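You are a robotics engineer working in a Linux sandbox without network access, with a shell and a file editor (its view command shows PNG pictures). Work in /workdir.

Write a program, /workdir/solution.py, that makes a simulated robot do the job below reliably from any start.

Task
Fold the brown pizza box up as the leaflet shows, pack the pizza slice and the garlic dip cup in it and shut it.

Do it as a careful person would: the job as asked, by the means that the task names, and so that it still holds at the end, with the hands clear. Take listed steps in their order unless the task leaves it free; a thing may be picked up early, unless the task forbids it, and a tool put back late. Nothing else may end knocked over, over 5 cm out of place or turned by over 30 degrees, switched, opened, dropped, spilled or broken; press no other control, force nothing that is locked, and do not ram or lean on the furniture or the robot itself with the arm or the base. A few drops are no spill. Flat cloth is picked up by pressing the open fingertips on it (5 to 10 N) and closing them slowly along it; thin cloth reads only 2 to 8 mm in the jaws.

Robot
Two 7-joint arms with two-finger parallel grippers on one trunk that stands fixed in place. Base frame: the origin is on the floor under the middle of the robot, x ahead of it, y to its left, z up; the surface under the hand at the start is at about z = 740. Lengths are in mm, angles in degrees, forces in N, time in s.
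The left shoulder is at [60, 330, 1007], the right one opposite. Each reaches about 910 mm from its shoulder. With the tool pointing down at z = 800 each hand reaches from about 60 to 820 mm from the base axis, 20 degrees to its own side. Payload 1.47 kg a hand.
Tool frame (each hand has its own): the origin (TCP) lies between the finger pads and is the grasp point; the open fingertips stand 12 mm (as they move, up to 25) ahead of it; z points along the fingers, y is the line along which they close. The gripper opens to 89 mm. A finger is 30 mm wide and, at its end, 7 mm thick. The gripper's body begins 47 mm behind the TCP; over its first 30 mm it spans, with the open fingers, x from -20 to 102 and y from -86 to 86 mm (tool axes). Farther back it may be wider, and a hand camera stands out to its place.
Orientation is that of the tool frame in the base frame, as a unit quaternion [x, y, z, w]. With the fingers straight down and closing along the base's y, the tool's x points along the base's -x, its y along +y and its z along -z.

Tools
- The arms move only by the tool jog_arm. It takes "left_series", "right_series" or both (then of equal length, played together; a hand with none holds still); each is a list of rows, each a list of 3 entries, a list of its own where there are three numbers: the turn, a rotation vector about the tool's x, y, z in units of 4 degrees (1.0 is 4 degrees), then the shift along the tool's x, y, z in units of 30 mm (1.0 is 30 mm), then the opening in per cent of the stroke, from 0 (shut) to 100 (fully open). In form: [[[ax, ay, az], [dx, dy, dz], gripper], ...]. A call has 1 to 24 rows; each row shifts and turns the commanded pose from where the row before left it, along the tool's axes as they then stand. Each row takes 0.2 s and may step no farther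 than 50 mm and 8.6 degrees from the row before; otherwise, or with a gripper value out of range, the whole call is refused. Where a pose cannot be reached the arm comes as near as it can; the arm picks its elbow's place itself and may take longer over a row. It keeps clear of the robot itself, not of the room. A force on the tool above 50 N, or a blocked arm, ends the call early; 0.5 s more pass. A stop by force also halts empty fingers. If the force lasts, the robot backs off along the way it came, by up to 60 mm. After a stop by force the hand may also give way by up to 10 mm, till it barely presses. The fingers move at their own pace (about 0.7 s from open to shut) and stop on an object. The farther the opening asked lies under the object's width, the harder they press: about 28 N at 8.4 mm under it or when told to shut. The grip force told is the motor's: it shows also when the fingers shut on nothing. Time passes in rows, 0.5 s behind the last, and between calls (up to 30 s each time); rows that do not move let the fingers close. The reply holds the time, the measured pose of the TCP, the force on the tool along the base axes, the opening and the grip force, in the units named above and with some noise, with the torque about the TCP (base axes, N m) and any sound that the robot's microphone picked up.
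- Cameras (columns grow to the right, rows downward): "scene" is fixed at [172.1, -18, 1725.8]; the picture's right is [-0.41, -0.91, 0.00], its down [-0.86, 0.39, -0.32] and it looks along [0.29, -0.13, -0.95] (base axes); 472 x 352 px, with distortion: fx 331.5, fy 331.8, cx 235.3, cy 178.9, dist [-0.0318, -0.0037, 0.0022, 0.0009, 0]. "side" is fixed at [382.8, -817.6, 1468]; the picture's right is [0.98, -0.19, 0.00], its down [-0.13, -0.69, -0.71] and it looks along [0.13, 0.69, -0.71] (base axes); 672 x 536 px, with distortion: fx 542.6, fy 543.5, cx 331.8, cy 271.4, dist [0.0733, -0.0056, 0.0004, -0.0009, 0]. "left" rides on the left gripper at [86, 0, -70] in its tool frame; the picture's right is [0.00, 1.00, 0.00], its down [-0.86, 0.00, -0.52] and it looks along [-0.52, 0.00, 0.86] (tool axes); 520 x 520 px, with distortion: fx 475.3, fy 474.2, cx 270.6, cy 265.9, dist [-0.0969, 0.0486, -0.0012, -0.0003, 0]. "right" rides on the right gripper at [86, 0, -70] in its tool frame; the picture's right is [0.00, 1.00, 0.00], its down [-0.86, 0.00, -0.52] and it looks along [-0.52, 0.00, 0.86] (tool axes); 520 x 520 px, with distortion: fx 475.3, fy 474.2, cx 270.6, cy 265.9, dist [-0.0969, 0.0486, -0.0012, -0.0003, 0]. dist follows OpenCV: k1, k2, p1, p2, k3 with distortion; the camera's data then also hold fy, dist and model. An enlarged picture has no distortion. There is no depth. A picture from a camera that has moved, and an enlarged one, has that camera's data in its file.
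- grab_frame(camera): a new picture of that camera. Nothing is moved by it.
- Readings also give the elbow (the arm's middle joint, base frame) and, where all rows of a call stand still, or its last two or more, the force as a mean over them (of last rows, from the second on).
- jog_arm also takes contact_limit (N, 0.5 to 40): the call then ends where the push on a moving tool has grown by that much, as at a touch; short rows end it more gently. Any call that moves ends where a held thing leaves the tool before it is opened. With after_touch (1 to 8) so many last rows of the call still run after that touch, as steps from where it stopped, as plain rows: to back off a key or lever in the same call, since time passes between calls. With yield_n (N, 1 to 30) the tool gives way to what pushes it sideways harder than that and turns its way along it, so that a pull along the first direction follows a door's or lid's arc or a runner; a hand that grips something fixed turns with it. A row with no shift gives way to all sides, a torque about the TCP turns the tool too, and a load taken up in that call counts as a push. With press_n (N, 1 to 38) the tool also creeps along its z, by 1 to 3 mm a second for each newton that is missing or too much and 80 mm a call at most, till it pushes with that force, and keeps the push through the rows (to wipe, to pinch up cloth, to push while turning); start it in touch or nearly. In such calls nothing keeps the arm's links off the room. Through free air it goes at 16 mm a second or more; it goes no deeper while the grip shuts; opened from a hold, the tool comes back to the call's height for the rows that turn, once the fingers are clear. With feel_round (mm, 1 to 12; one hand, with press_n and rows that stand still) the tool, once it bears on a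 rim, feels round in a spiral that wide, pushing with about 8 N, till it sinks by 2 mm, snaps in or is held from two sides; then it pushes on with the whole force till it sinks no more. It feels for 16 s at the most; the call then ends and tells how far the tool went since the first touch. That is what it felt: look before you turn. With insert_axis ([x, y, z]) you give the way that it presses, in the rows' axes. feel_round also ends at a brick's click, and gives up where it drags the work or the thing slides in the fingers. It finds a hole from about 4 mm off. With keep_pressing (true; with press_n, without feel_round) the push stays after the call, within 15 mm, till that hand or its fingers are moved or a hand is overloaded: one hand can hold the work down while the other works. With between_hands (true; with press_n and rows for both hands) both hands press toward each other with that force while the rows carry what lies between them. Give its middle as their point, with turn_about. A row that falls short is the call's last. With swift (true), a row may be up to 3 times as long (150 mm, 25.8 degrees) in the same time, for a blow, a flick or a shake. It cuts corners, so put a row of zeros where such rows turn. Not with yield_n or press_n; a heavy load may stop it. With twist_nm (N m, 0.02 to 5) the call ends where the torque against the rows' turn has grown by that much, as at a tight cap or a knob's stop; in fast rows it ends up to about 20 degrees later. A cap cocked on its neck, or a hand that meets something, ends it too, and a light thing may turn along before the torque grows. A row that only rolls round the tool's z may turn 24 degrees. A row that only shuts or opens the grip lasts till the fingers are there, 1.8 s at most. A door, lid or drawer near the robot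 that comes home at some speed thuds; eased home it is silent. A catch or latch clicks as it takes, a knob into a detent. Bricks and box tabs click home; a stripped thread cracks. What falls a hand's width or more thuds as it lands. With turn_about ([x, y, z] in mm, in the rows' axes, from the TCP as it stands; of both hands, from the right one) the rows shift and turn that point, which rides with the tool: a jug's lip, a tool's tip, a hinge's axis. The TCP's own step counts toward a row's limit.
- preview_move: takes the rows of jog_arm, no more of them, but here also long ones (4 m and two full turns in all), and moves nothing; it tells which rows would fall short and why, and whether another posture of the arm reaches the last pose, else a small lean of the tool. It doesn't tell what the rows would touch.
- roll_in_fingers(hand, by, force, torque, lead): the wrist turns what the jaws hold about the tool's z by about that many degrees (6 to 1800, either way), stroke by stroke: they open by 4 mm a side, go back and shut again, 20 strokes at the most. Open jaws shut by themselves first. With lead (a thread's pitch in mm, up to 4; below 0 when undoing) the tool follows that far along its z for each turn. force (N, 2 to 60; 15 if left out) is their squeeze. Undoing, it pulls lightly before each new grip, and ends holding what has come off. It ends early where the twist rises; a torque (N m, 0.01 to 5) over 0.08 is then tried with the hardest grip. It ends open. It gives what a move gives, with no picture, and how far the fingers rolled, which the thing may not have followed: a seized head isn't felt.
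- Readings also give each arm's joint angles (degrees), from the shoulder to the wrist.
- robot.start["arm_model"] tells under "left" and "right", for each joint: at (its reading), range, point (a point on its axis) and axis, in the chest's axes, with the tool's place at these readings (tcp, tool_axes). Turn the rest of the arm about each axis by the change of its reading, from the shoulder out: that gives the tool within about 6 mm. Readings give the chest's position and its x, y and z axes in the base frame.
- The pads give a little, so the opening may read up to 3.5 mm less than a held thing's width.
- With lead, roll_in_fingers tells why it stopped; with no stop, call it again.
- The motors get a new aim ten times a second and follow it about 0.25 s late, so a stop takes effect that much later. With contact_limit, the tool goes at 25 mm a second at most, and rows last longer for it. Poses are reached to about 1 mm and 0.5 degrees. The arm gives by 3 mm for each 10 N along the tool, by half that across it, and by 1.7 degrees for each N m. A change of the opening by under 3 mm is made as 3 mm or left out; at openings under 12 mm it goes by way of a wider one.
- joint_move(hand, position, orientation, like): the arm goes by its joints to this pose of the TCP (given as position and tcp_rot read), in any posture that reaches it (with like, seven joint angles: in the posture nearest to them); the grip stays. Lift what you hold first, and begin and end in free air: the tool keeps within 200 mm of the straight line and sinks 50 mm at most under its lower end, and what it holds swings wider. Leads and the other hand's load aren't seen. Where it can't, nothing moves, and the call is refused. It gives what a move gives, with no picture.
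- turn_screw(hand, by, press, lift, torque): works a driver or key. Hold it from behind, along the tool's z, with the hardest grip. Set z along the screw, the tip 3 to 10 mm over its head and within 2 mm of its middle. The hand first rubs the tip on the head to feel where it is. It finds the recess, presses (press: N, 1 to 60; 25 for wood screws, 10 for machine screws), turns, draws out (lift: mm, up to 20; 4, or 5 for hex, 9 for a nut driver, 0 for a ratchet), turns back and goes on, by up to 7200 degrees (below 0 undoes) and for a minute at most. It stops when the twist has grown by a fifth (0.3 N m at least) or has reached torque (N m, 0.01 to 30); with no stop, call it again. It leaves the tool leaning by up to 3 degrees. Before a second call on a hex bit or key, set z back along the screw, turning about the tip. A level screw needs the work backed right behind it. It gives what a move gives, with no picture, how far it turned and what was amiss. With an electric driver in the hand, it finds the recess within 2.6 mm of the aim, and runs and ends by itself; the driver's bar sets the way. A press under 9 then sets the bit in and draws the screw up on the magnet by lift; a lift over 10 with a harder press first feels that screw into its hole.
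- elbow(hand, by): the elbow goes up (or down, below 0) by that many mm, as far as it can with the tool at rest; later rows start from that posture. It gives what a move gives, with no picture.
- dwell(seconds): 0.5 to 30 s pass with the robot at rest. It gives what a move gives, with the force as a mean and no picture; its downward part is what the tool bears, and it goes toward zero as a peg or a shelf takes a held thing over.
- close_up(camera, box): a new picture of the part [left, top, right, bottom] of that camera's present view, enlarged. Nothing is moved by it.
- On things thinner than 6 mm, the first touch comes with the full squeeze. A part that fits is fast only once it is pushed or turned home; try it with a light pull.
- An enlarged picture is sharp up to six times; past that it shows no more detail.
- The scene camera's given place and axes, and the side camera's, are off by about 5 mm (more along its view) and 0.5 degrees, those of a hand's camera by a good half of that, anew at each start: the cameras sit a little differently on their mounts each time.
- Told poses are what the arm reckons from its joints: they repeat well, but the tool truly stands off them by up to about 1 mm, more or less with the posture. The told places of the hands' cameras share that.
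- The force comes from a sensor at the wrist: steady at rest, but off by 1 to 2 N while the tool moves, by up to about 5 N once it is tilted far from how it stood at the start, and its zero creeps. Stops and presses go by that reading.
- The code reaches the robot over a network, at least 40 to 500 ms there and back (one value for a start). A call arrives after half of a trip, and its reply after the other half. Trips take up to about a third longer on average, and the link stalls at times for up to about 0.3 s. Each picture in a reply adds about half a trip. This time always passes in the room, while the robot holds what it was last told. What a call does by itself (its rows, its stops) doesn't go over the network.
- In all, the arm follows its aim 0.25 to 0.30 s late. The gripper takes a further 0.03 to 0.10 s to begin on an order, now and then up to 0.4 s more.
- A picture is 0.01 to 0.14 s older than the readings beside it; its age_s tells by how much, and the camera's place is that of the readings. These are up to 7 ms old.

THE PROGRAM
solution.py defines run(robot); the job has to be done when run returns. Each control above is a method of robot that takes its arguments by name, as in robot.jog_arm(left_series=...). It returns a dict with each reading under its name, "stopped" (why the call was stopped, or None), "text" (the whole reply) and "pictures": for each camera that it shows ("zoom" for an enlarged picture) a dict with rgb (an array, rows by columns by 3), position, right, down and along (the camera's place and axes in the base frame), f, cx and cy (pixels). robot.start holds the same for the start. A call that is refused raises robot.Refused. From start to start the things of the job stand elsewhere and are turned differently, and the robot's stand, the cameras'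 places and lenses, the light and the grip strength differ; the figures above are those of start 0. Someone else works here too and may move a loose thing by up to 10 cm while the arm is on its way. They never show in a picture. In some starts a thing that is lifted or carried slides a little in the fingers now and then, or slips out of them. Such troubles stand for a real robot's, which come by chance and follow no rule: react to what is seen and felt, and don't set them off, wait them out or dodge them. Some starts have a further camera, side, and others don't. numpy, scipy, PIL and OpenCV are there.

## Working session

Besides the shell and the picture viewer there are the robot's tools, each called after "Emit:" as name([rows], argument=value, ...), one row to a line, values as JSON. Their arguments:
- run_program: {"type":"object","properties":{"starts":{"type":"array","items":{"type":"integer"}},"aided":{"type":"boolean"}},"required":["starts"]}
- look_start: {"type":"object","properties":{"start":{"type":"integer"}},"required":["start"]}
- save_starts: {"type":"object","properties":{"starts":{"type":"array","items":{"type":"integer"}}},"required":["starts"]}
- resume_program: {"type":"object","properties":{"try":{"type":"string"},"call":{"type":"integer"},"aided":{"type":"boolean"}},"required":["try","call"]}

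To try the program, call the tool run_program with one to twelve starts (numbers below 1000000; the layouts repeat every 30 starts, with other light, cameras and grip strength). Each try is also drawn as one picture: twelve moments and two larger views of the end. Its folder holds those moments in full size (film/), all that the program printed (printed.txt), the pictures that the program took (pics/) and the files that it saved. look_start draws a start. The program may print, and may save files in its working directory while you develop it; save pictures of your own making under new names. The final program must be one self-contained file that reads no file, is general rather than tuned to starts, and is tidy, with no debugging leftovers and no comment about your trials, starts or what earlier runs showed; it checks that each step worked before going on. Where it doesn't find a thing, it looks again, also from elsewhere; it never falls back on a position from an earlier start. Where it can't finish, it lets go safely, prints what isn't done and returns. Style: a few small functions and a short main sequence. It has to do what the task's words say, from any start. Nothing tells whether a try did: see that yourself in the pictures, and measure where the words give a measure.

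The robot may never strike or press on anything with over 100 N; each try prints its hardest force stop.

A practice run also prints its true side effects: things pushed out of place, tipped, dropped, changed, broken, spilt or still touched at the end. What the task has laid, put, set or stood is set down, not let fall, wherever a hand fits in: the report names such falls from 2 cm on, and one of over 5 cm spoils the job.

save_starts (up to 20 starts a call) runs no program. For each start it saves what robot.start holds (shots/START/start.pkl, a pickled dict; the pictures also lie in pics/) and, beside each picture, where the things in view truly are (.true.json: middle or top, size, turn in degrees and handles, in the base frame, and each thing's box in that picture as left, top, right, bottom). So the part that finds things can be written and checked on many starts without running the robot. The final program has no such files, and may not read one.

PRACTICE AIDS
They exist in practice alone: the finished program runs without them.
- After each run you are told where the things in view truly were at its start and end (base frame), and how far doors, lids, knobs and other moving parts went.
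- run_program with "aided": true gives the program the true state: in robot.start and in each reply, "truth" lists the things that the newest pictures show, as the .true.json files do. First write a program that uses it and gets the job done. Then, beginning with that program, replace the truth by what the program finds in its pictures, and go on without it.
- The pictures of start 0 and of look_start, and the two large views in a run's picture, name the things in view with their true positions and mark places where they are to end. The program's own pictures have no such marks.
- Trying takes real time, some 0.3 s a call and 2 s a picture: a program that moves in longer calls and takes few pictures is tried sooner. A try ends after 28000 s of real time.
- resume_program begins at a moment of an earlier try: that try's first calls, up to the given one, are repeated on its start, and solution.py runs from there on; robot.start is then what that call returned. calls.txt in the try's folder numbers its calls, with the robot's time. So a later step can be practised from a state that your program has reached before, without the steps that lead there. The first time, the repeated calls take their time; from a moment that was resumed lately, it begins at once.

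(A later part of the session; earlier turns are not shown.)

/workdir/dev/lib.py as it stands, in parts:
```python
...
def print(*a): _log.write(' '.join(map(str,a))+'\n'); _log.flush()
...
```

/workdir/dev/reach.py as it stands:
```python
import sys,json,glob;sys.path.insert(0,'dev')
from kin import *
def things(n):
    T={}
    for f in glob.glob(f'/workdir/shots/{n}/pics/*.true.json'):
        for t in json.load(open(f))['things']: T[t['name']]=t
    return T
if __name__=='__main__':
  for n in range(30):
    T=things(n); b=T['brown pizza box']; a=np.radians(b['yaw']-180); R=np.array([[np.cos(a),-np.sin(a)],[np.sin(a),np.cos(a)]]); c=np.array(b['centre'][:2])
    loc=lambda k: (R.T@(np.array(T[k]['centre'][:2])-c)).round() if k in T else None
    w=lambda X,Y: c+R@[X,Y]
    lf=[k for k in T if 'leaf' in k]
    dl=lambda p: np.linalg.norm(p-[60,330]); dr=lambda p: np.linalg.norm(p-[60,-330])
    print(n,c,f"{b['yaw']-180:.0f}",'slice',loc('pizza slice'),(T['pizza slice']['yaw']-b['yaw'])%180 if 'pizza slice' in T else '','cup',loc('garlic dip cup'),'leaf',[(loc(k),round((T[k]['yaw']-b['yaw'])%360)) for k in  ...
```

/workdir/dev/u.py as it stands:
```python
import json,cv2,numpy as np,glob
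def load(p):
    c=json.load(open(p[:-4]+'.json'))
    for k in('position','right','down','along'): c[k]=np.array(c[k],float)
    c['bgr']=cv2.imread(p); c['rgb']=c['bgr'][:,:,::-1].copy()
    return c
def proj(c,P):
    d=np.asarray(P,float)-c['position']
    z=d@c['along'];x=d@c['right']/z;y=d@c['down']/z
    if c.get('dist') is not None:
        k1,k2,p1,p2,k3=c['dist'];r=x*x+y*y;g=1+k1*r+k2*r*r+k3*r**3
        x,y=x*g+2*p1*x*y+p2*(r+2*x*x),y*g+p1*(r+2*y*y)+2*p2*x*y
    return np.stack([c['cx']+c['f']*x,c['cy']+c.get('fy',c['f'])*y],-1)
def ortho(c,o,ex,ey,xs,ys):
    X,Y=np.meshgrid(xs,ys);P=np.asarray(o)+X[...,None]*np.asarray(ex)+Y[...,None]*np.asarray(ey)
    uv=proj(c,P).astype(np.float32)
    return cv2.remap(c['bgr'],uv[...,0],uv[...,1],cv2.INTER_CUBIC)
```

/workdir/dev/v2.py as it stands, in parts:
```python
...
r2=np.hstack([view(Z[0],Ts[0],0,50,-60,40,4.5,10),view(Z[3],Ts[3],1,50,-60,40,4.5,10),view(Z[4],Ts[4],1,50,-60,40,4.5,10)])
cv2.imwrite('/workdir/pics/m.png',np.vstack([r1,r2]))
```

View /workdir/pics/leaf.png

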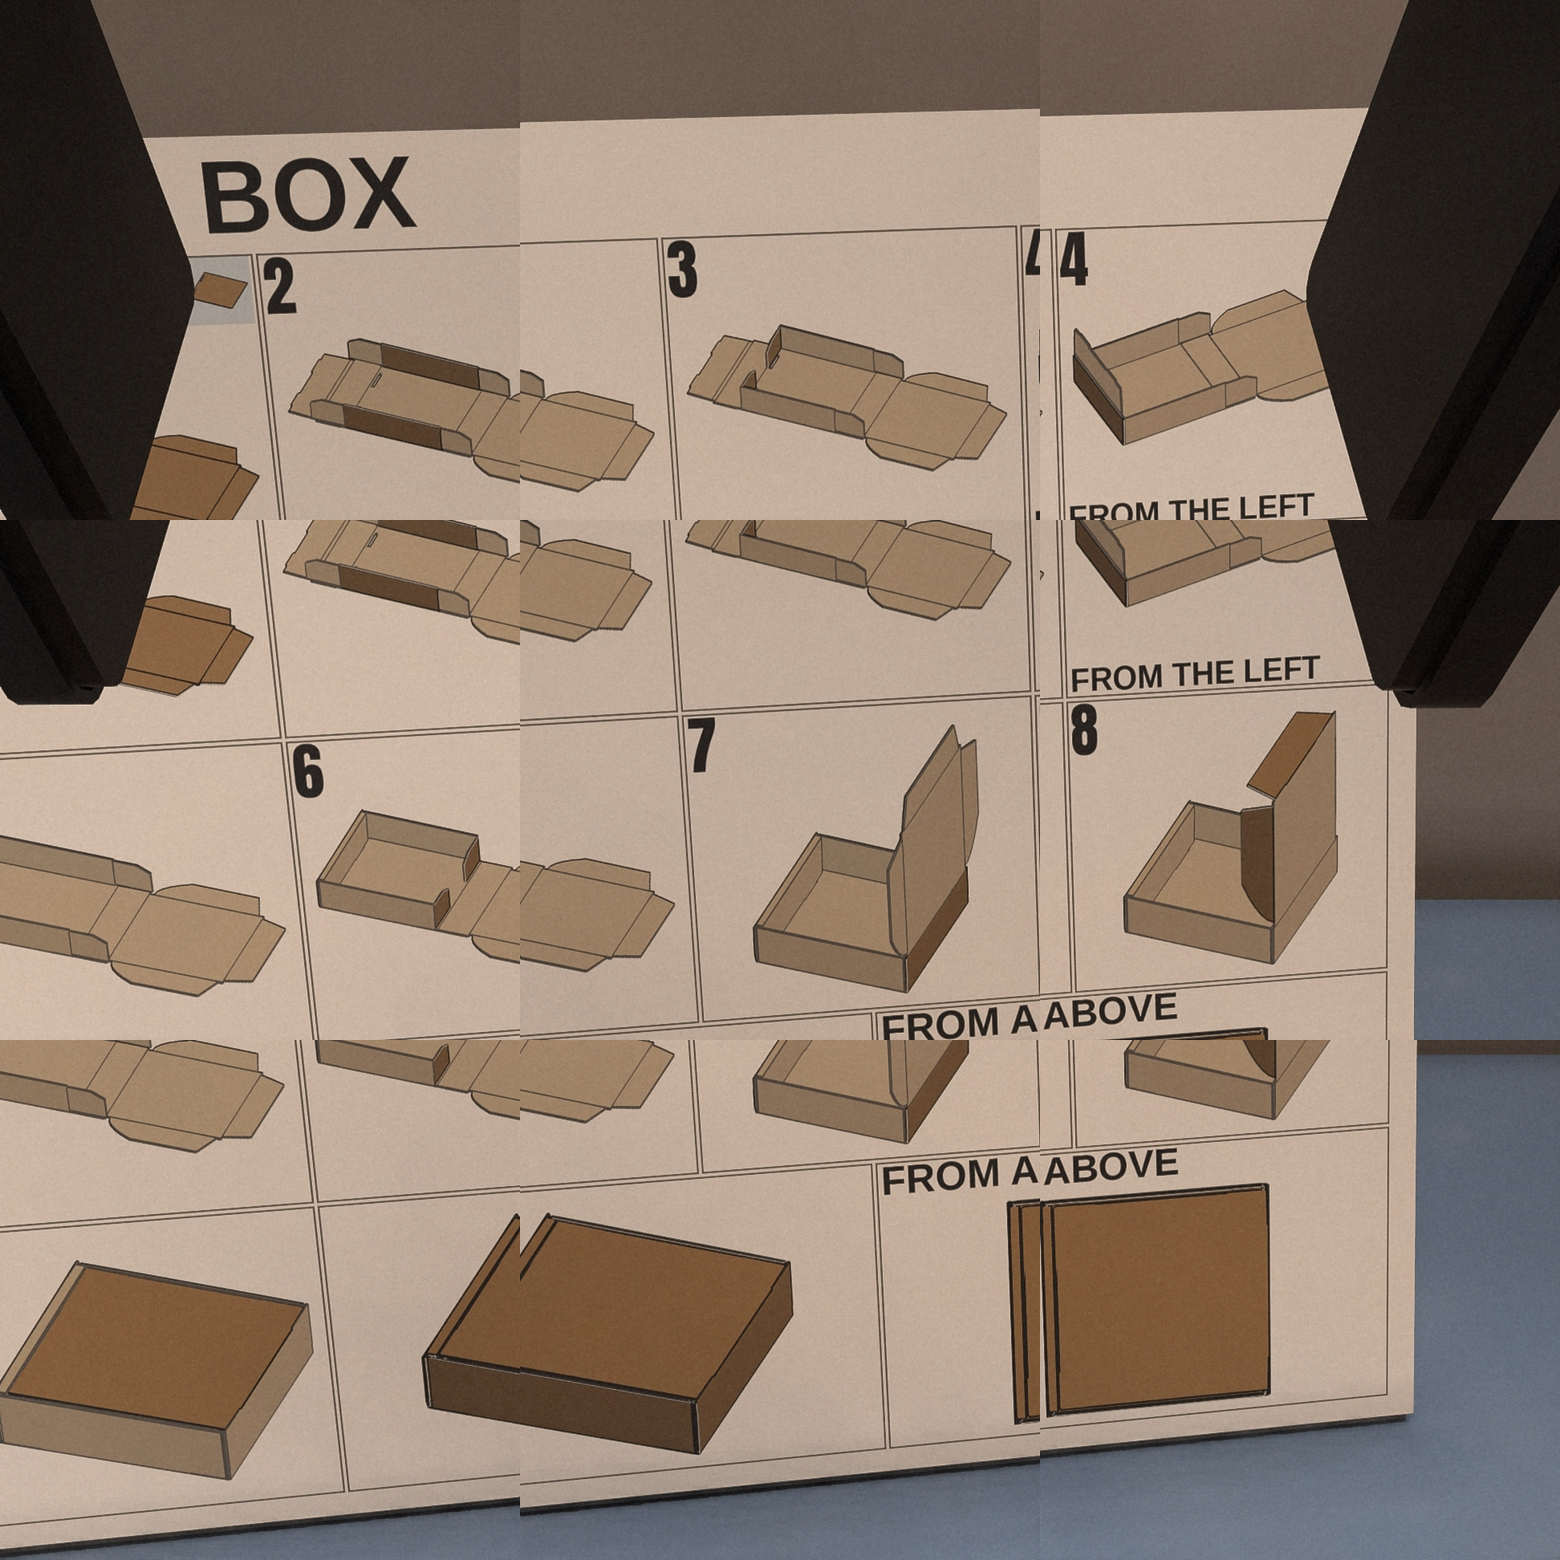

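View /workdir/start0/pics/000_scene.png

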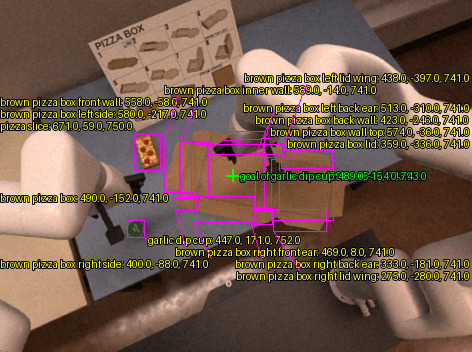

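```bash
cd /workdir && python3 dev/reach.py; ls runs/038_start1; cat runs/038_start1/printed.txt | tail -60 | cut -c1-400; python3 -c "
import json;d=json.load(open('shots/1/pics/000_side.true.json'))
print(d.keys())
for t in d['things']: print(t)
"
```

```text
0 [ 490. -152.] -36 slice [ 22. 277.] 123.0 cup [-225.  236.] leaf [] L:base 646 lid 716 R:far 548 flap 247
1 [ 450. -114.] -3 slice [170. 170.] 43.0 cup [ 65. 284.] leaf [] L:base 591 lid 747 R:far 565 flap 396
2 [ 523. -254.] 0 slice [ 24. 359.] 47.0 cup [ 75. 250.] leaf [] L:base 745 lid 911 R:far 603 flap 540
3 [ 522. -240.] -348 slice [107. 374.] 157.0 cup [-79. 266.] leaf [] L:base 734 lid 916 R:far 606 flap 593
4 [ 471. -180.] -13 slice [-23. 443.] 66.0 cup [-29. 262.] leaf [] L:base 655 lid 794 R:far 556 flap 384
5 [ 492. -248.] -7 slice [170. 339.] 43.0 cup [-124.  313.] leaf [(array([374.,   6.]), 93)] L:base 722 lid 877 R:far 570 flap 473
6 [478. -62.] -7 slice [ 53. 371.] 153.0 cup [-103.  300.] leaf [] L:base 573 lid 710 R:far 607 flap 384
7 [405.  31.] -334 slice [334. 167.] 53.0 cup [154. 188.] leaf [(array([ 249., -257.]), 80)] L:base 457 lid 645 R:far 628 flap 502
8 [514. -96.] -345 slice [ 88. 237.] 93.0 cup [ 67. 350.] leaf [] L:base 623 lid 799 R:far 643 flap 556
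9 [532. -98.] -24 slice [ 41. 269.] 72.0 cup [-158.  300.] leaf [] L:base 637 lid 725 R:far 621 flap 341
10 [619. -76.] -352 slice [ -3. 283.] 179.0 cup [-114.  214.] leaf [] L:base 691 lid 842 R:far 744 flap 616
11 [ 503. -161.] -13 slice [-24. 282.] 13.0 cup [-151.  253.] leaf [] L:base 661 lid 793 R:far 591 flap 403
12 [ 456. -120.] -10 slice [ 61. 329.] 113.0 cup [-98. 256.] leaf [] L:base 599 lid 741 R:far 561 flap 362
13 [ 369. -182.] -358 slice [136. 335.] 90.0 cup [ 74. 243.] leaf [(array([359.,  -4.]), 106)] L:base 598 lid 779 R:far 469 flap 381
14 [474.  -7.] -345 slice [258. 281.] 161.0 cup [-24. 267.] leaf [] L:base 534 lid 706 R:far 652 flap 506
15 [ 414. -158.] -357 slice [153. 338.] 10.0 cup [ 15. 331.] leaf [(array([294., -73.]), 100)] L:base 603 lid 778 R:far 521 flap 414
16 [ 379. -266.] -338 slice [242. 271.] 105.0 cup [ 66. 283.] leaf [] L:base 676 lid 875 R:far 459 flap 522
17 [ 489. -157.] -349 slice [118. 353.] 32.0 cup [-45. 369.] leaf [(array([298., -36.]), 80)] L:base 649 lid 828 R:far 596 flap 526
18 [ 516. -165.] -36 slice [-206.  247.] 169.0 cup [-302.  332.] leaf [] L:base 673 lid 739 R:far 572 flap 276
19 [484. -18.] -359 slice [ 50. 332.] 82.0 cup [ 56. 246.] leaf [] L:base 549 lid 695 R:far 641 flap 432
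20 [ 449. -111.] -19 slice [ 17. 250.] 116.0 cup [-196.  305.] leaf [] L:base 588 lid 708 R:far 545 flap 297
21 [ 356. -142.] -345 slice [199. 313.] 72.0 cup [ 64. 314.] leaf [] L:base 557 lid 751 R:far 481 flap 416
22 [515. -68.] -10 slice [ 89. 259.] 49.0 cup [-132.  205.] leaf [] L:base 605 lid 728 R:far 635 flap 403
23 [ 433. -188.] -4 slice [ 90. 252.] 57.0 cup [-18. 370.] leaf [] L:base 638 lid 802 R:far 525 flap 407
24 [457. -84.] -10 slice [-80. 255.] 178.0 cup [113. 342.] leaf [(array([306.,  13.]), 115)] L:base 574 lid 710 R:far 575 flap 351
25 [ 447. -214.] -25 slice [-15. 379.] 171.0 cup [-153.  261.] leaf [(array([310.,  61.]), 101)] L:base 668 lid 786 R:far 513 flap 313
26 [ 388. -192.] -353 slice [ 23. 377.] 144.0 cup [184. 282.] leaf [] L:base 616 lid 802 R:far 487 flap 428
27 [457.  50.] -25 slice [190. 232.] 171.0 cup [-102.  292.] leaf [] L:base 486 lid 557 R:far 612 flap 255
28 [488.  40.] -5 slice [283.  65.] 111.0 cup [ 79. 301.] leaf [] L:base 517 lid 639 R:far 667 flap 398
29 [ 534. -169.] -341 slice [101. 273.] 116.0 cup [203. 143.] leaf [] L:base 688 lid 874 R:far 636 flap 614
calls.txt
film
film.png
log.txt
pics
printed.txt
snap_020rest.png
snap_048end.png
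solution.py
dict_keys(['time_s', 'things'])
{'name': 'brown pizza box', 'centre': [450.0, -114.0, 741.0], 'size': [173.0, 183.0, 3.0], 'yaw': 177.0, 'tilt': 0, 'foot_top_z': [740.0, 743.0], 'box': [238, 267, 349, 345]}
{'name': 'pizza slice', 'centre': [629.0, 47.0, 750.0], 'size': [54.0, 110.0, 20.0], 'yaw': 40.0, 'tilt': 0, 'foot_top_z': [740.0, 760.0], 'box': [338, 219, 398, 255]}
{'name': 'brown pizza box inside', 'top': [449.0, -116.0, 743.0], 'size': [146.0, 146.0], 'yaw': 177.0}
{'name': 'garlic dip cup', 'centre': [530.0, 166.0, 752.0], 'size': [48.0, 48.0, 24.0], 'yaw': -55.0, 'tilt': 0, 'foot_top_z': [740.0, 764.0], 'box': [296, 199, 319, 220]}
{'name': 'brown pizza box back wall', 'centre': [443.0, -229.0, 741.0], 'moves': 'turns', 'axis': [-1.0, 0.05, 0.0], 'pivot': [445.0, -205.0, 741.0], 'now': -0.0, 'shut_open': [90.0, 0.0], 'box': [242, 332, 353, 367]}
{'name': 'brown pizza box inner wall', 'centre': [459.0, 56.0, 741.0], 'handles': [[459.0, 72.0, 741.0]], 'moves': 'turns', 'axis': [1.0, -0.05, 0.0], 'pivot': [457.0, 32.0, 741.0], 'now': 0.0, 'shut_open': [90.0, 0.0], 'box': [239, 237, 325, 258]}
{'name': 'brown pizza box right side', 'centre': [339.0, -108.0, 741.0], 'moves': 'turns', 'axis': [0.05, 1.0, 0.0], 'pivot': [363.0, -109.0, 741.0], 'now': 0.0, 'shut_open': [90.0, 0.0], 'box': [211, 276, 242, 347]}
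{'name': 'brown pizza box right back ear', 'centre': [333.0, -223.0, 741.0], 'handles': [[336.0, -244.0, 741.0]], 'moves': 'turns', 'axis': [-1.0, 0.05, 0.0], 'pivot': [334.0, -196.0, 741.0], 'now': 0.0, 'shut_open': [90.0, 0.0], 'box': [213, 343, 241, 371]}
{'name': 'brown pizza box wall top', 'centre': [457.0, 29.0, 741.0], 'moves': 'turns', 'axis': [1.0, -0.05, 0.0], 'pivot': [457.0, 26.0, 741.0], 'now': -0.0, 'shut_open': [90.0, 0.0], 'box': [239, 250, 326, 259]}
{'name': 'brown pizza box left side', 'centre': [560.0, -120.0, 741.0], 'moves': 'turns', 'axis': [-0.05, -1.0, 0.0], 'pivot': [536.0, -118.0, 741.0], 'now': 0.0, 'shut_open': [90.0, 0.0], 'box': [332, 265, 376, 332]}
{'name': 'brown pizza box left back ear', 'centre': [554.0, -235.0, 741.0], 'handles': [[543.0, -255.0, 741.0]], 'moves': 'turns', 'axis': [-1.0, 0.05, 0.0], 'pivot': [556.0, -208.0, 741.0], 'now': 0.0, 'shut_open': [90.0, 0.0], 'box': [349, 328, 380, 356]}
{'name': 'brown pizza box front wall', 'centre': [456.0, 2.0, 741.0], 'moves': 'turns', 'axis': [1.0, -0.05, 0.0], 'pivot': [454.0, -22.0, 741.0], 'now': -0.0, 'shut_open': [90.0, 0.0], 'box': [237, 251, 332, 275]}
{'name': 'brown pizza box right front ear', 'centre': [345.0, 9.0, 741.0], 'handles': [[351.0, 32.0, 741.0]], 'moves': 'turns', 'axis': [1.0, -0.05, 0.0], 'pivot': [343.0, -20.0, 741.0], 'now': -0.0, 'shut_open': [90.0, 0.0], 'box': [213, 257, 237, 279]}
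{'name': 'brown pizza box lid', 'centre': [437.0, -340.0, 741.0], 'moves': 'turns', 'axis': [-1.0, 0.05, 0.0], 'pivot': [442.0, -253.0, 741.0], 'now': 0.0, 'shut_open': [90.0, 0.0], 'box': [244, 354, 374, 463]}
{'name': 'brown pizza box right lid wing', 'centre': [337.0, -338.0, 741.0], 'handles': [[323.0, -348.0, 741.0]], 'moves': 'turns', 'axis': [0.05, 1.0, 0.0], 'pivot': [356.0, -335.0, 741.0], 'now': 0.0, 'shut_open': [90.0, 0.0], 'box': [218, 369, 250, 458]}
{'name': 'brown pizza box left front ear', 'centre': [566.0, -2.0, 741.0], 'handles': [[558.0, 21.0, 741.0]], 'moves': 'turns', 'axis': [1.0, -0.05, 0.0], 'pivot': [565.0, -32.0, 741.0], 'now': -0.0, 'shut_open': [90.0, 0.0], 'box': [329, 247, 356, 267]}
```

```bash
cd /workdir && cat > dev/lay.py <<'E'
import sys;sys.path.insert(0,'dev')
from u import *
from reach import things
import os
ims=[]
for n in range(30):
    T=things(n); b=T['brown pizza box']; a=np.radians(b['yaw']-180)
    c=load(f'shots/{n}/pics/000_scene.png')
    print(n,os.path.exists(f'shots/{n}/pics/000_side.png'),c['position'],round(np.degrees(np.arctan2(c['right'][0],-c['right'][1]))),round((b['yaw'])%360-180),round(c['f']),c['bgr'].shape)
    im=ortho(c,[0,0,740],[0,1,0],[1,0,0],np.arange(500,-700,-4.),np.arange(1000,100,-4.))
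    cv2.putText(im,str(n),(4,16),0,.6,(0,255,255),2); ims.append(im)
cv2.imwrite('pics/m.png',np.vstack([np.hstack(ims[k:k+6]) for k in range(0,30,6)]))
E
python3 dev/lay.py
```

```text
0 True [ 172.1  -18.  1725.8] -24 -36 332 (352, 472, 3)
1 True [ 723.5 -231.9 1776.4] 160 -3 373 (352, 472, 3)
2 True [ 393.   -75.9 1785.9] -40 0 459 (352, 472, 3)
3 True [ 286.1 -221.8 1847.5] 11 12 449 (352, 472, 3)
4 True [ 884.4 -183.4 2093.3] 167 -13 461 (352, 472, 3)
5 True [ 388.9   91.4 1961.1] -63 -7 386 (352, 472, 3)
6 True [ 493.3  115.1 1784.6] -126 -7 349 (352, 472, 3)
7 True [ 576.7  222.7 1808.1] -111 26 350 (352, 472, 3)
8 True [ 748.3   90.5 1771.1] -148 15 447 (352, 472, 3)
9 True [ 598.5  -81.5 1790.1] 166 -24 331 (352, 472, 3)
10 True [ 332.2   54.4 1774.3] -22 8 347 (352, 472, 3)
11 True [ 607.4  116.8 1689.5] -126 -13 404 (352, 472, 3)
12 True [ 710.8   -4.4 1705.9] -162 -10 395 (352, 472, 3)
13 True [ 118.3   -9.7 1714.8] -29 2 461 (352, 472, 3)
14 True [  60.6  140.9 2161.4] -12 15 461 (352, 472, 3)
15 True [ 538.5  171.7 1729.1] -97 3 341 (352, 472, 3)
16 True [  14.4 -416.3 2121.7] 28 22 461 (352, 472, 3)
17 True [ 612.8  -33.1 1823.2] -162 11 420 (352, 472, 3)
18 True [ 135.9  -26.8 1794.1] 3 -36 401 (352, 472, 3)
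19 True [ 349.3  125.1 1764.4] -25 1 329 (352, 472, 3)
20 True [ 226.6 -115.9 1827. ] 45 -19 399 (352, 472, 3)
21 True [ 119.8  106.9 1727.3] -34 15 332 (352, 472, 3)
22 True [ 342.9   96.5 1768.3] -33 -10 292 (352, 472, 3)
23 True [ 717.2   98.9 2067.3] -145 -4 461 (352, 472, 3)
24 True [ 520.9  -53.6 1775.2] -158 -10 371 (352, 472, 3)
25 True [ 244.5    2.2 1753. ] -32 -25 336 (352, 472, 3)
26 True [ 634.8 -265.7 1815.3] 149 7 345 (352, 472, 3)
27 True [ 662.7   -0.8 1777. ] 158 -25 346 (352, 472, 3)
28 True [ 367.7  257.2 1764.3] -49 -5 379 (352, 472, 3)
29 True [ 610.7 -277.2 1785.6] 133 19 321 (352, 472, 3)
```

View /workdir/pics/m.png

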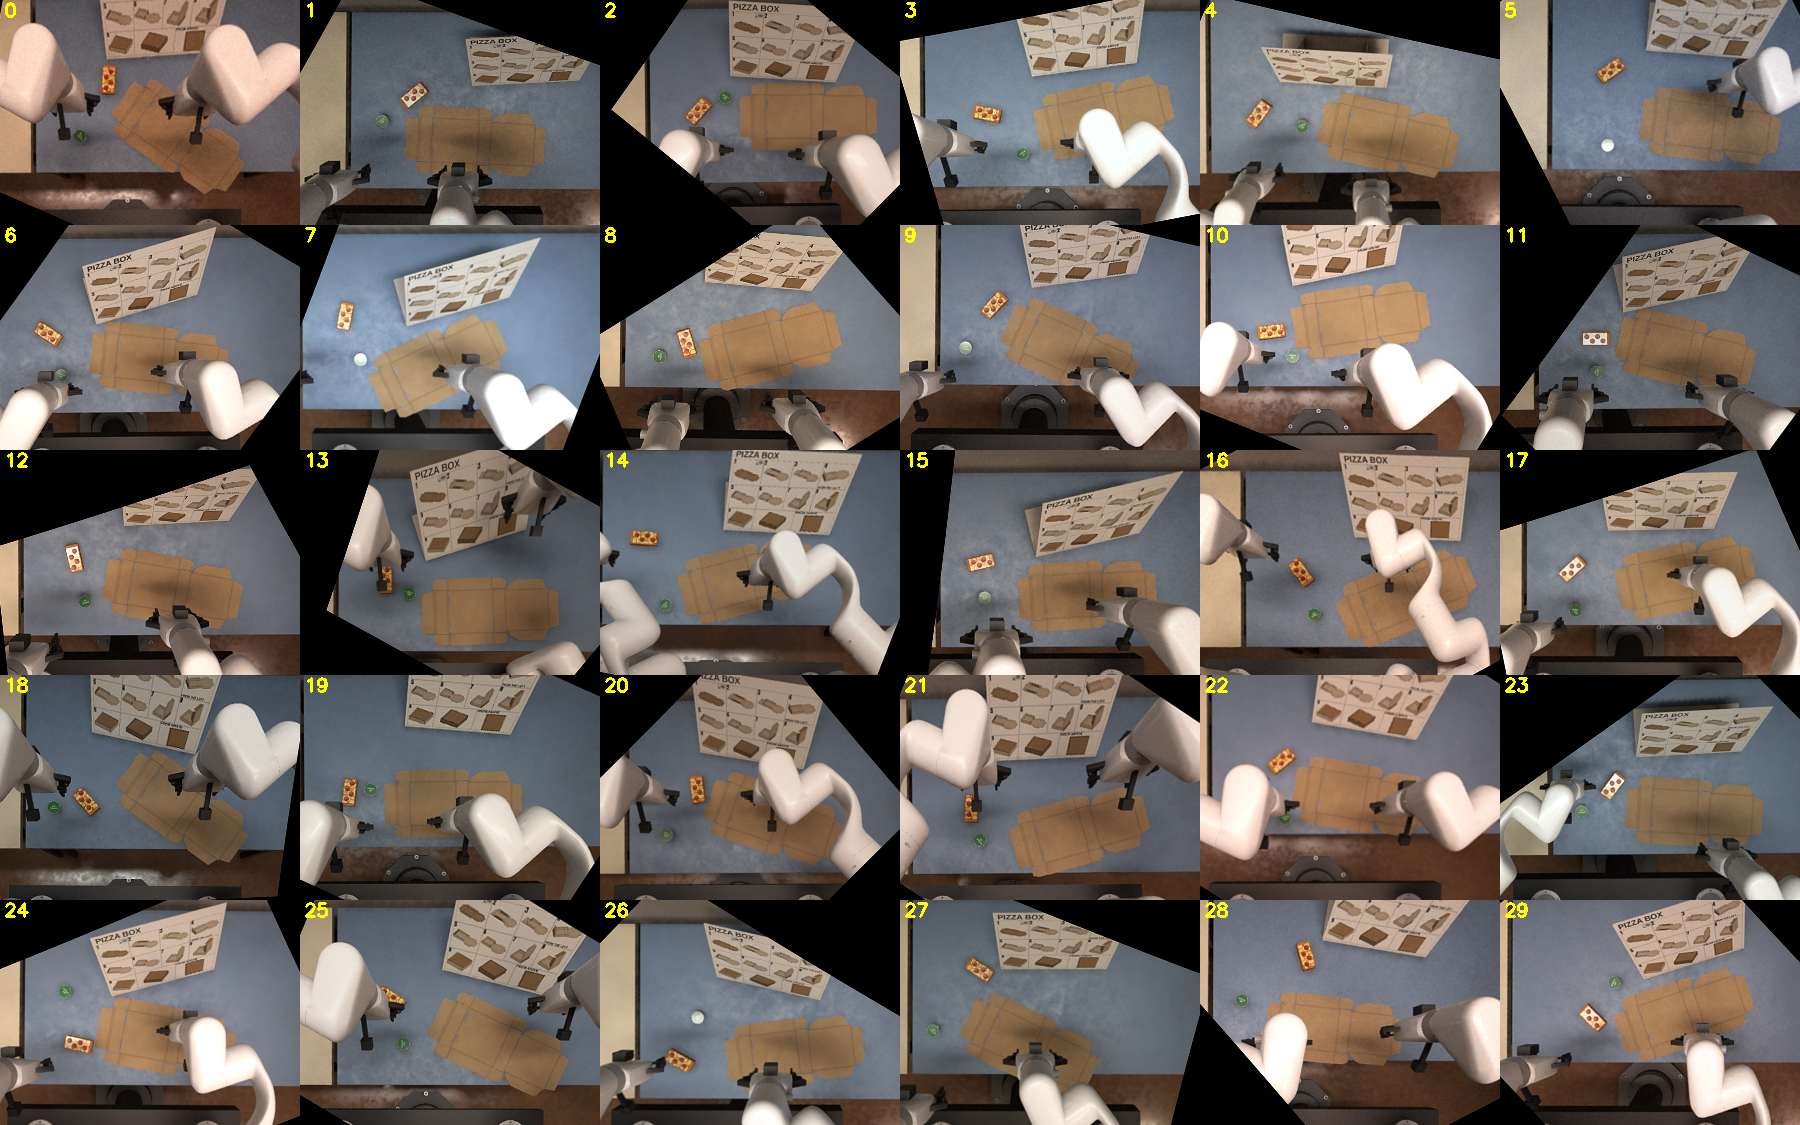

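```bash
cd /workdir && cat > dev/col.py <<'E'
import sys;sys.path.insert(0,'dev')
from u import *
from reach import things
import pickle
np.set_printoptions(precision=2,suppress=True,linewidth=200)
ims=[]
for n in range(30):
    o=f'{n:2d}'
    for cam in('scene','left','right'):
        c=load(f'shots/{n}/pics/000_{cam}.png'); f=cv2.GaussianBlur(c['rgb'].astype(np.float32),(0,0),1)+4
        d=np.log(f[...,0]/f[...,2]); g=np.log(f[...,1]/np.sqrt(f[...,0]*f[...,2]))
        h,e=np.histogram(d,np.arange(-1,1.6,.04)); h=cv2.GaussianBlur(h.astype(np.float32)[None],(0,0),1)[0]
        m=e[:-1]+.02
        t=m[m<.15][h[m<.15].argmax()]; k=m[m>.5][h[m>.5].argmax()]
        o+=f' | {cam} T {t:5.2f} {np.median(g[abs(d-t)<.05]):5.2f} C {k:4.2f} {np.median(g[abs(d-k)<.05]):5.2f} {np.median(f[abs(d-k)<.05][:,0]):3.0f}'
        if cam!='scene' and n<12: ims.append(cv2.resize(c['bgr'],(300,300),interpolation=cv2.INTER_AREA))
    s=pickle.load(open(f'shots/{n}/start.pkl','rb'))
    print(o,np.round(s['left_position']).astype(int),np.round(s['right_position']).astype(int))
cv2.imwrite('pics/m.png',np.vstack([np.hstack(ims[k:k+6]) for k in range(0,24,6)]))
print(s['pictures']['left'].keys()); print({k:v for k,v in s['pictures']['left'].items() if k!='rgb'})
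for n in range(0,30,3):
    s=pickle.load(open(f'shots/{n}/start.pkl','rb')); print(n,s['left_joint angles'],s['right_joint angles'],s['chest position'],s['pictures']['left']['f'],s['pictures']['right']['f'])
print(s['arm_model']['left']['range'])
E
python3 dev/col.py
```

```text
 0 | scene T -0.02 -0.05 C 0.50 -0.02 134 | left T -0.10 -0.03 C 0.66  0.03 147 | right T -0.10 -0.03 C 0.66  0.03 150 [ 442  136 1036] [ 426 -180 1052]
 1 | scene T -0.18 -0.00 C 0.58  0.05 115 | left T -0.10 -0.01 C 0.66  0.05 160 | right T -0.14 -0.01 C 0.66  0.04 137 [ 435  161 1010] [ 432 -166 1012]
 2 | scene T -0.10 -0.02 C 0.66  0.03 141 | left T -0.10 -0.02 C 0.62  0.04 157 | right T -0.06 -0.02 C 0.66  0.04 141 [ 390   38 1061] [ 377 -269 1082]
 3 | scene T -0.22  0.00 C 0.54  0.06 168 | left T -0.14 -0.01 C 0.62  0.05 150 | right T -0.14 -0.02 C 0.58  0.04 180 [ 378  102 1076] [ 386 -256 1061]
 4 | scene T -0.10 -0.00 C 0.62  0.05 146 | left T -0.14  0.00 C 0.62  0.06 176 | right T -0.18 -0.00 C 0.62  0.05 159 [436 158 998] [ 424 -185 1058]
 5 | scene T  0.10 -0.03 C 0.50  0.02 124 | left T  0.14 -0.01 C 0.50 -0.02  19 | right T -0.30 -0.02 C 0.50  0.03  99 [ 394  550 1074] [ 590 -299  976]
 6 | scene T -0.14 -0.02 C 0.62  0.03 157 | left T -0.10 -0.03 C 0.66  0.03 151 | right T  0.14 -0.01 C 0.58  0.03 124 [ 400  233 1054] [ 446 -121 1023]
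 7 | scene T  0.06 -0.00 C 0.50 -0.01 119 | left T -0.26 -0.00 C 0.50  0.02  58 | right T  0.14  0.01 C 0.54  0.05 146 [ 450  457 1063] [ 462  -22 1041]
 8 | scene T -0.10 -0.01 C 0.66  0.05 169 | left T -0.18  0.01 C 0.62  0.06 158 | right T -0.18 -0.02 C 0.58  0.04 161 [ 428  174 1024] [ 439 -147 1008]
 9 | scene T -0.18 -0.02 C 0.54  0.03 154 | left T -0.22 -0.01 C 0.50  0.05 168 | right T -0.22 -0.02 C 0.54  0.03 158 [ 446  257 1002] [ 457 -222  986]
10 | scene T -0.18 -0.02 C 0.58  0.04 195 | left T -0.10  0.02 C 0.62  0.08 173 | right T -0.22 -0.02 C 0.50  0.04 171 [442 235 980] [ 381  -89 1067]
11 | scene T -0.14 -0.01 C 0.62  0.04 132 | left T -0.06 -0.01 C 0.70  0.04 158 | right T -0.18 -0.00 C 0.58  0.05 137 [ 428  176 1066] [ 422 -191 1026]
12 | scene T -0.06 -0.02 C 0.66  0.03 144 | left T -0.14 -0.02 C 0.62  0.04 156 | right T -0.14 -0.01 C 0.66  0.05 127 [ 407  221 1081] [ 438 -151  988]
13 | scene T -0.14 -0.00 C 0.66  0.05 136 | left T -0.14 -0.01 C 0.62  0.04 151 | right T -0.14  0.00 C 0.74  0.07  90 [448 114 981] [ 584 -291 1006]
14 | scene T  0.14 -0.01 C 0.54  0.05 138 | left T -0.14 -0.01 C 0.50  0.02  25 | right T -0.22 -0.00 C 0.54  0.06 164 [ 462  444 1026] [ 384  -74 1076]
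15 | scene T -0.10 -0.01 C 0.66  0.04 144 | left T -0.18  0.00 C 0.62  0.06 121 | right T -0.14 -0.01 C 0.66  0.04 131 [ 364  146 1080] [ 426 -180 1015]
16 | scene T -0.10 -0.02 C 0.66  0.03 159 | left T -0.14 -0.00 C 0.62  0.05 164 | right T -0.10 -0.03 C 0.70  0.02 133 [ 452  100 1036] [ 426 -310 1018]
17 | scene T -0.10 -0.01 C 0.62  0.05 158 | left T -0.14  0.01 C 0.58  0.07 189 | right T -0.18  0.02 C 0.66  0.08 144 [ 402  228 1047] [ 540 -213  987]
18 | scene T  0.10  0.00 C 0.54  0.05 107 | left T -0.18 -0.00 C 0.54  0.04 156 | right T -0.22 -0.01 C 0.58  0.04 107 [ 412  210 1081] [ 417 -199 1082]
19 | scene T -0.22  0.01 C 0.54  0.06 130 | left T -0.22  0.03 C 0.54  0.08 129 | right T -0.18  0.01 C 0.58  0.05 140 [ 375  271 1083] [ 390  -34 1051]
20 | scene T -0.10 -0.02 C 0.66  0.03 124 | left T -0.10 -0.02 C 0.66  0.03 146 | right T -0.22 -0.01 C 0.58  0.04 130 [ 428  175 1046] [ 434 -158 1012]
21 | scene T  0.14 -0.02 C 0.66  0.03 130 | left T -0.30 -0.01 C 0.50  0.04 132 | right T -0.26 -0.01 C 0.54  0.03 146 [ 434  160 1035] [ 423 -189 1071]
22 | scene T -0.10 -0.04 C 0.86 -0.05  82 | left T -0.10 -0.03 C 0.66  0.03 190 | right T -0.22 -0.02 C 0.58  0.03 158 [ 424  186 1080] [ 430 -173 1012]
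23 | scene T  0.10  0.01 C 0.54  0.06 124 | left T -0.18  0.00 C 0.94  0.09 159 | right T -0.18 -0.00 C 0.62  0.05 129 [576 206 988] [ 394 -244 1082]
24 | scene T -0.14 -0.02 C 0.62  0.03 168 | left T -0.14 -0.03 C 0.62  0.03 160 | right T -0.18 -0.00 C 0.62  0.05 136 [ 399  235 1082] [ 489 -189  992]
25 | scene T  0.14 -0.00 C 0.58  0.05 135 | left T -0.22 -0.01 C 0.54  0.05 175 | right T -0.06 -0.03 C 0.70  0.03 150 [ 442  140 1062] [ 476 -351 1007]
26 | scene T -0.18 -0.00 C 0.58  0.04 133 | left T -0.22  0.01 C 0.54  0.07 165 | right T -0.18  0.00 C 0.62  0.06 143 [ 433  162 1044] [ 412 -210 1079]
27 | scene T -0.14  0.00 C 0.62  0.05 119 | left T -0.18 -0.01 C 0.62  0.04 142 | right T -0.26  0.01 C 0.54  0.06 123 [ 374  272 1082] [ 462  -28 1020]
28 | scene T -0.14 -0.03 C 0.62  0.02 162 | left T -0.18 -0.03 C 0.62  0.03 147 | right T -0.22 -0.01 C 0.54  0.04 132 [ 407  220 1081] [ 442 -136 1051]
29 | scene T -0.10 -0.03 C 0.62  0.03 166 | left T -0.14 -0.02 C 0.62  0.05 205 | right T -0.14 -0.02 C 0.62  0.04 174 [ 446  126 1047] [ 497 -305 1013]
dict_keys(['position', 'right', 'down', 'along', 'f', 'cx', 'cy', 'fy', 'dist', 'model', 'age_s', 'rgb'])
{'position': array([ 360.1,  125.4, 1116.7]), 'right': array([-0.,  1., -0.]), 'down': array([0.86, 0.  , 0.52]), 'along': array([ 0.52,  0.  , -0.86]), 'f': 475.3, 'cx': 270.6, 'cy': 265.9, 'fy': 474.2, 'dist': array([-0.1 ,  0.05, -0.  , -0.  ,  0.  ]), 'model': 'radial', 'age_s': 0.047}
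0 [45.4, -10.2, -17.0, 116.0, -3.1, 73.8, -150.5] [83.4, -27.5, -49.2, 118.7, -20.8, 80.7, -138.9] [0.1, -0.1, 1007.1] 475.3 475.3
3 [43.6, -17.0, -6.6, 116.3, -2.0, 80.6, -142.5] [73.3, -42.9, -41.9, 126.5, -27.2, 88.4, -139.1] [0.0, -0.0, 1007.0] 475.3 475.3
6 [82.1, -42.0, -47.1, 124.5, -29.4, 87.3, -135.0] [41.5, -7.7, -12.4, 116.0, -1.7, 71.6, -150.2] [0.1, -0.1, 1007.1] 475.3 475.3
9 [76.8, -31.3, -55.1, 126.3, -26.2, 74.5, -146.5] [97.4, -40.2, -66.3, 123.8, -37.2, 78.0, -133.7] [0.1, 0.1, 1006.9] 475.3 475.3
12 [52.5, -25.6, -27.3, 119.8, -11.5, 83.6, -151.1] [83.5, -18.2, -52.7, 124.4, -15.6, 67.7, -141.6] [-0.0, 0.1, 1007.0] 475.3 475.3
15 [61.4, -26.6, -23.4, 121.5, -10.3, 83.3, -138.4] [81.8, -26.7, -50.3, 124.5, -21.0, 74.4, -139.4] [0.1, 0.1, 1006.9] 475.3 475.3
18 [53.2, -23.8, -27.4, 118.4, -10.8, 83.1, -150.8] [82.1, -31.5, -46.6, 116.3, -22.3, 86.8, -138.7] [-0.0, -0.1, 1007.0] 475.3 475.3
21 [39.8, -13.6, -13.8, 119.6, -3.4, 73.7, -152.7] [82.0, -28.9, -47.3, 116.8, -21.0, 84.0, -139.2] [0.0, -0.0, 1007.1] 475.3 475.3
24 [51.5, -28.4, -27.2, 121.4, -12.6, 84.3, -151.6] [26.1, -4.5, -7.7, 117.7, -0.7, 66.7, -161.3] [0.0, -0.1, 1007.0] 475.3 475.3
27 [43.0, -34.4, -23.3, 126.1, -12.8, 86.2, -155.5] [28.3, 4.8, 9.0, 102.5, -0.8, 72.7, -142.5] [-0.1, -0.1, 1006.9] 475.3 475.3
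[[-175.0, 175.0], [-116.0, 118.0], [-175.0, 175.0], [-3.0, 181.0], [-175.0, 175.0], [-95.0, 178.0], [-175.0, 175.0]]
```

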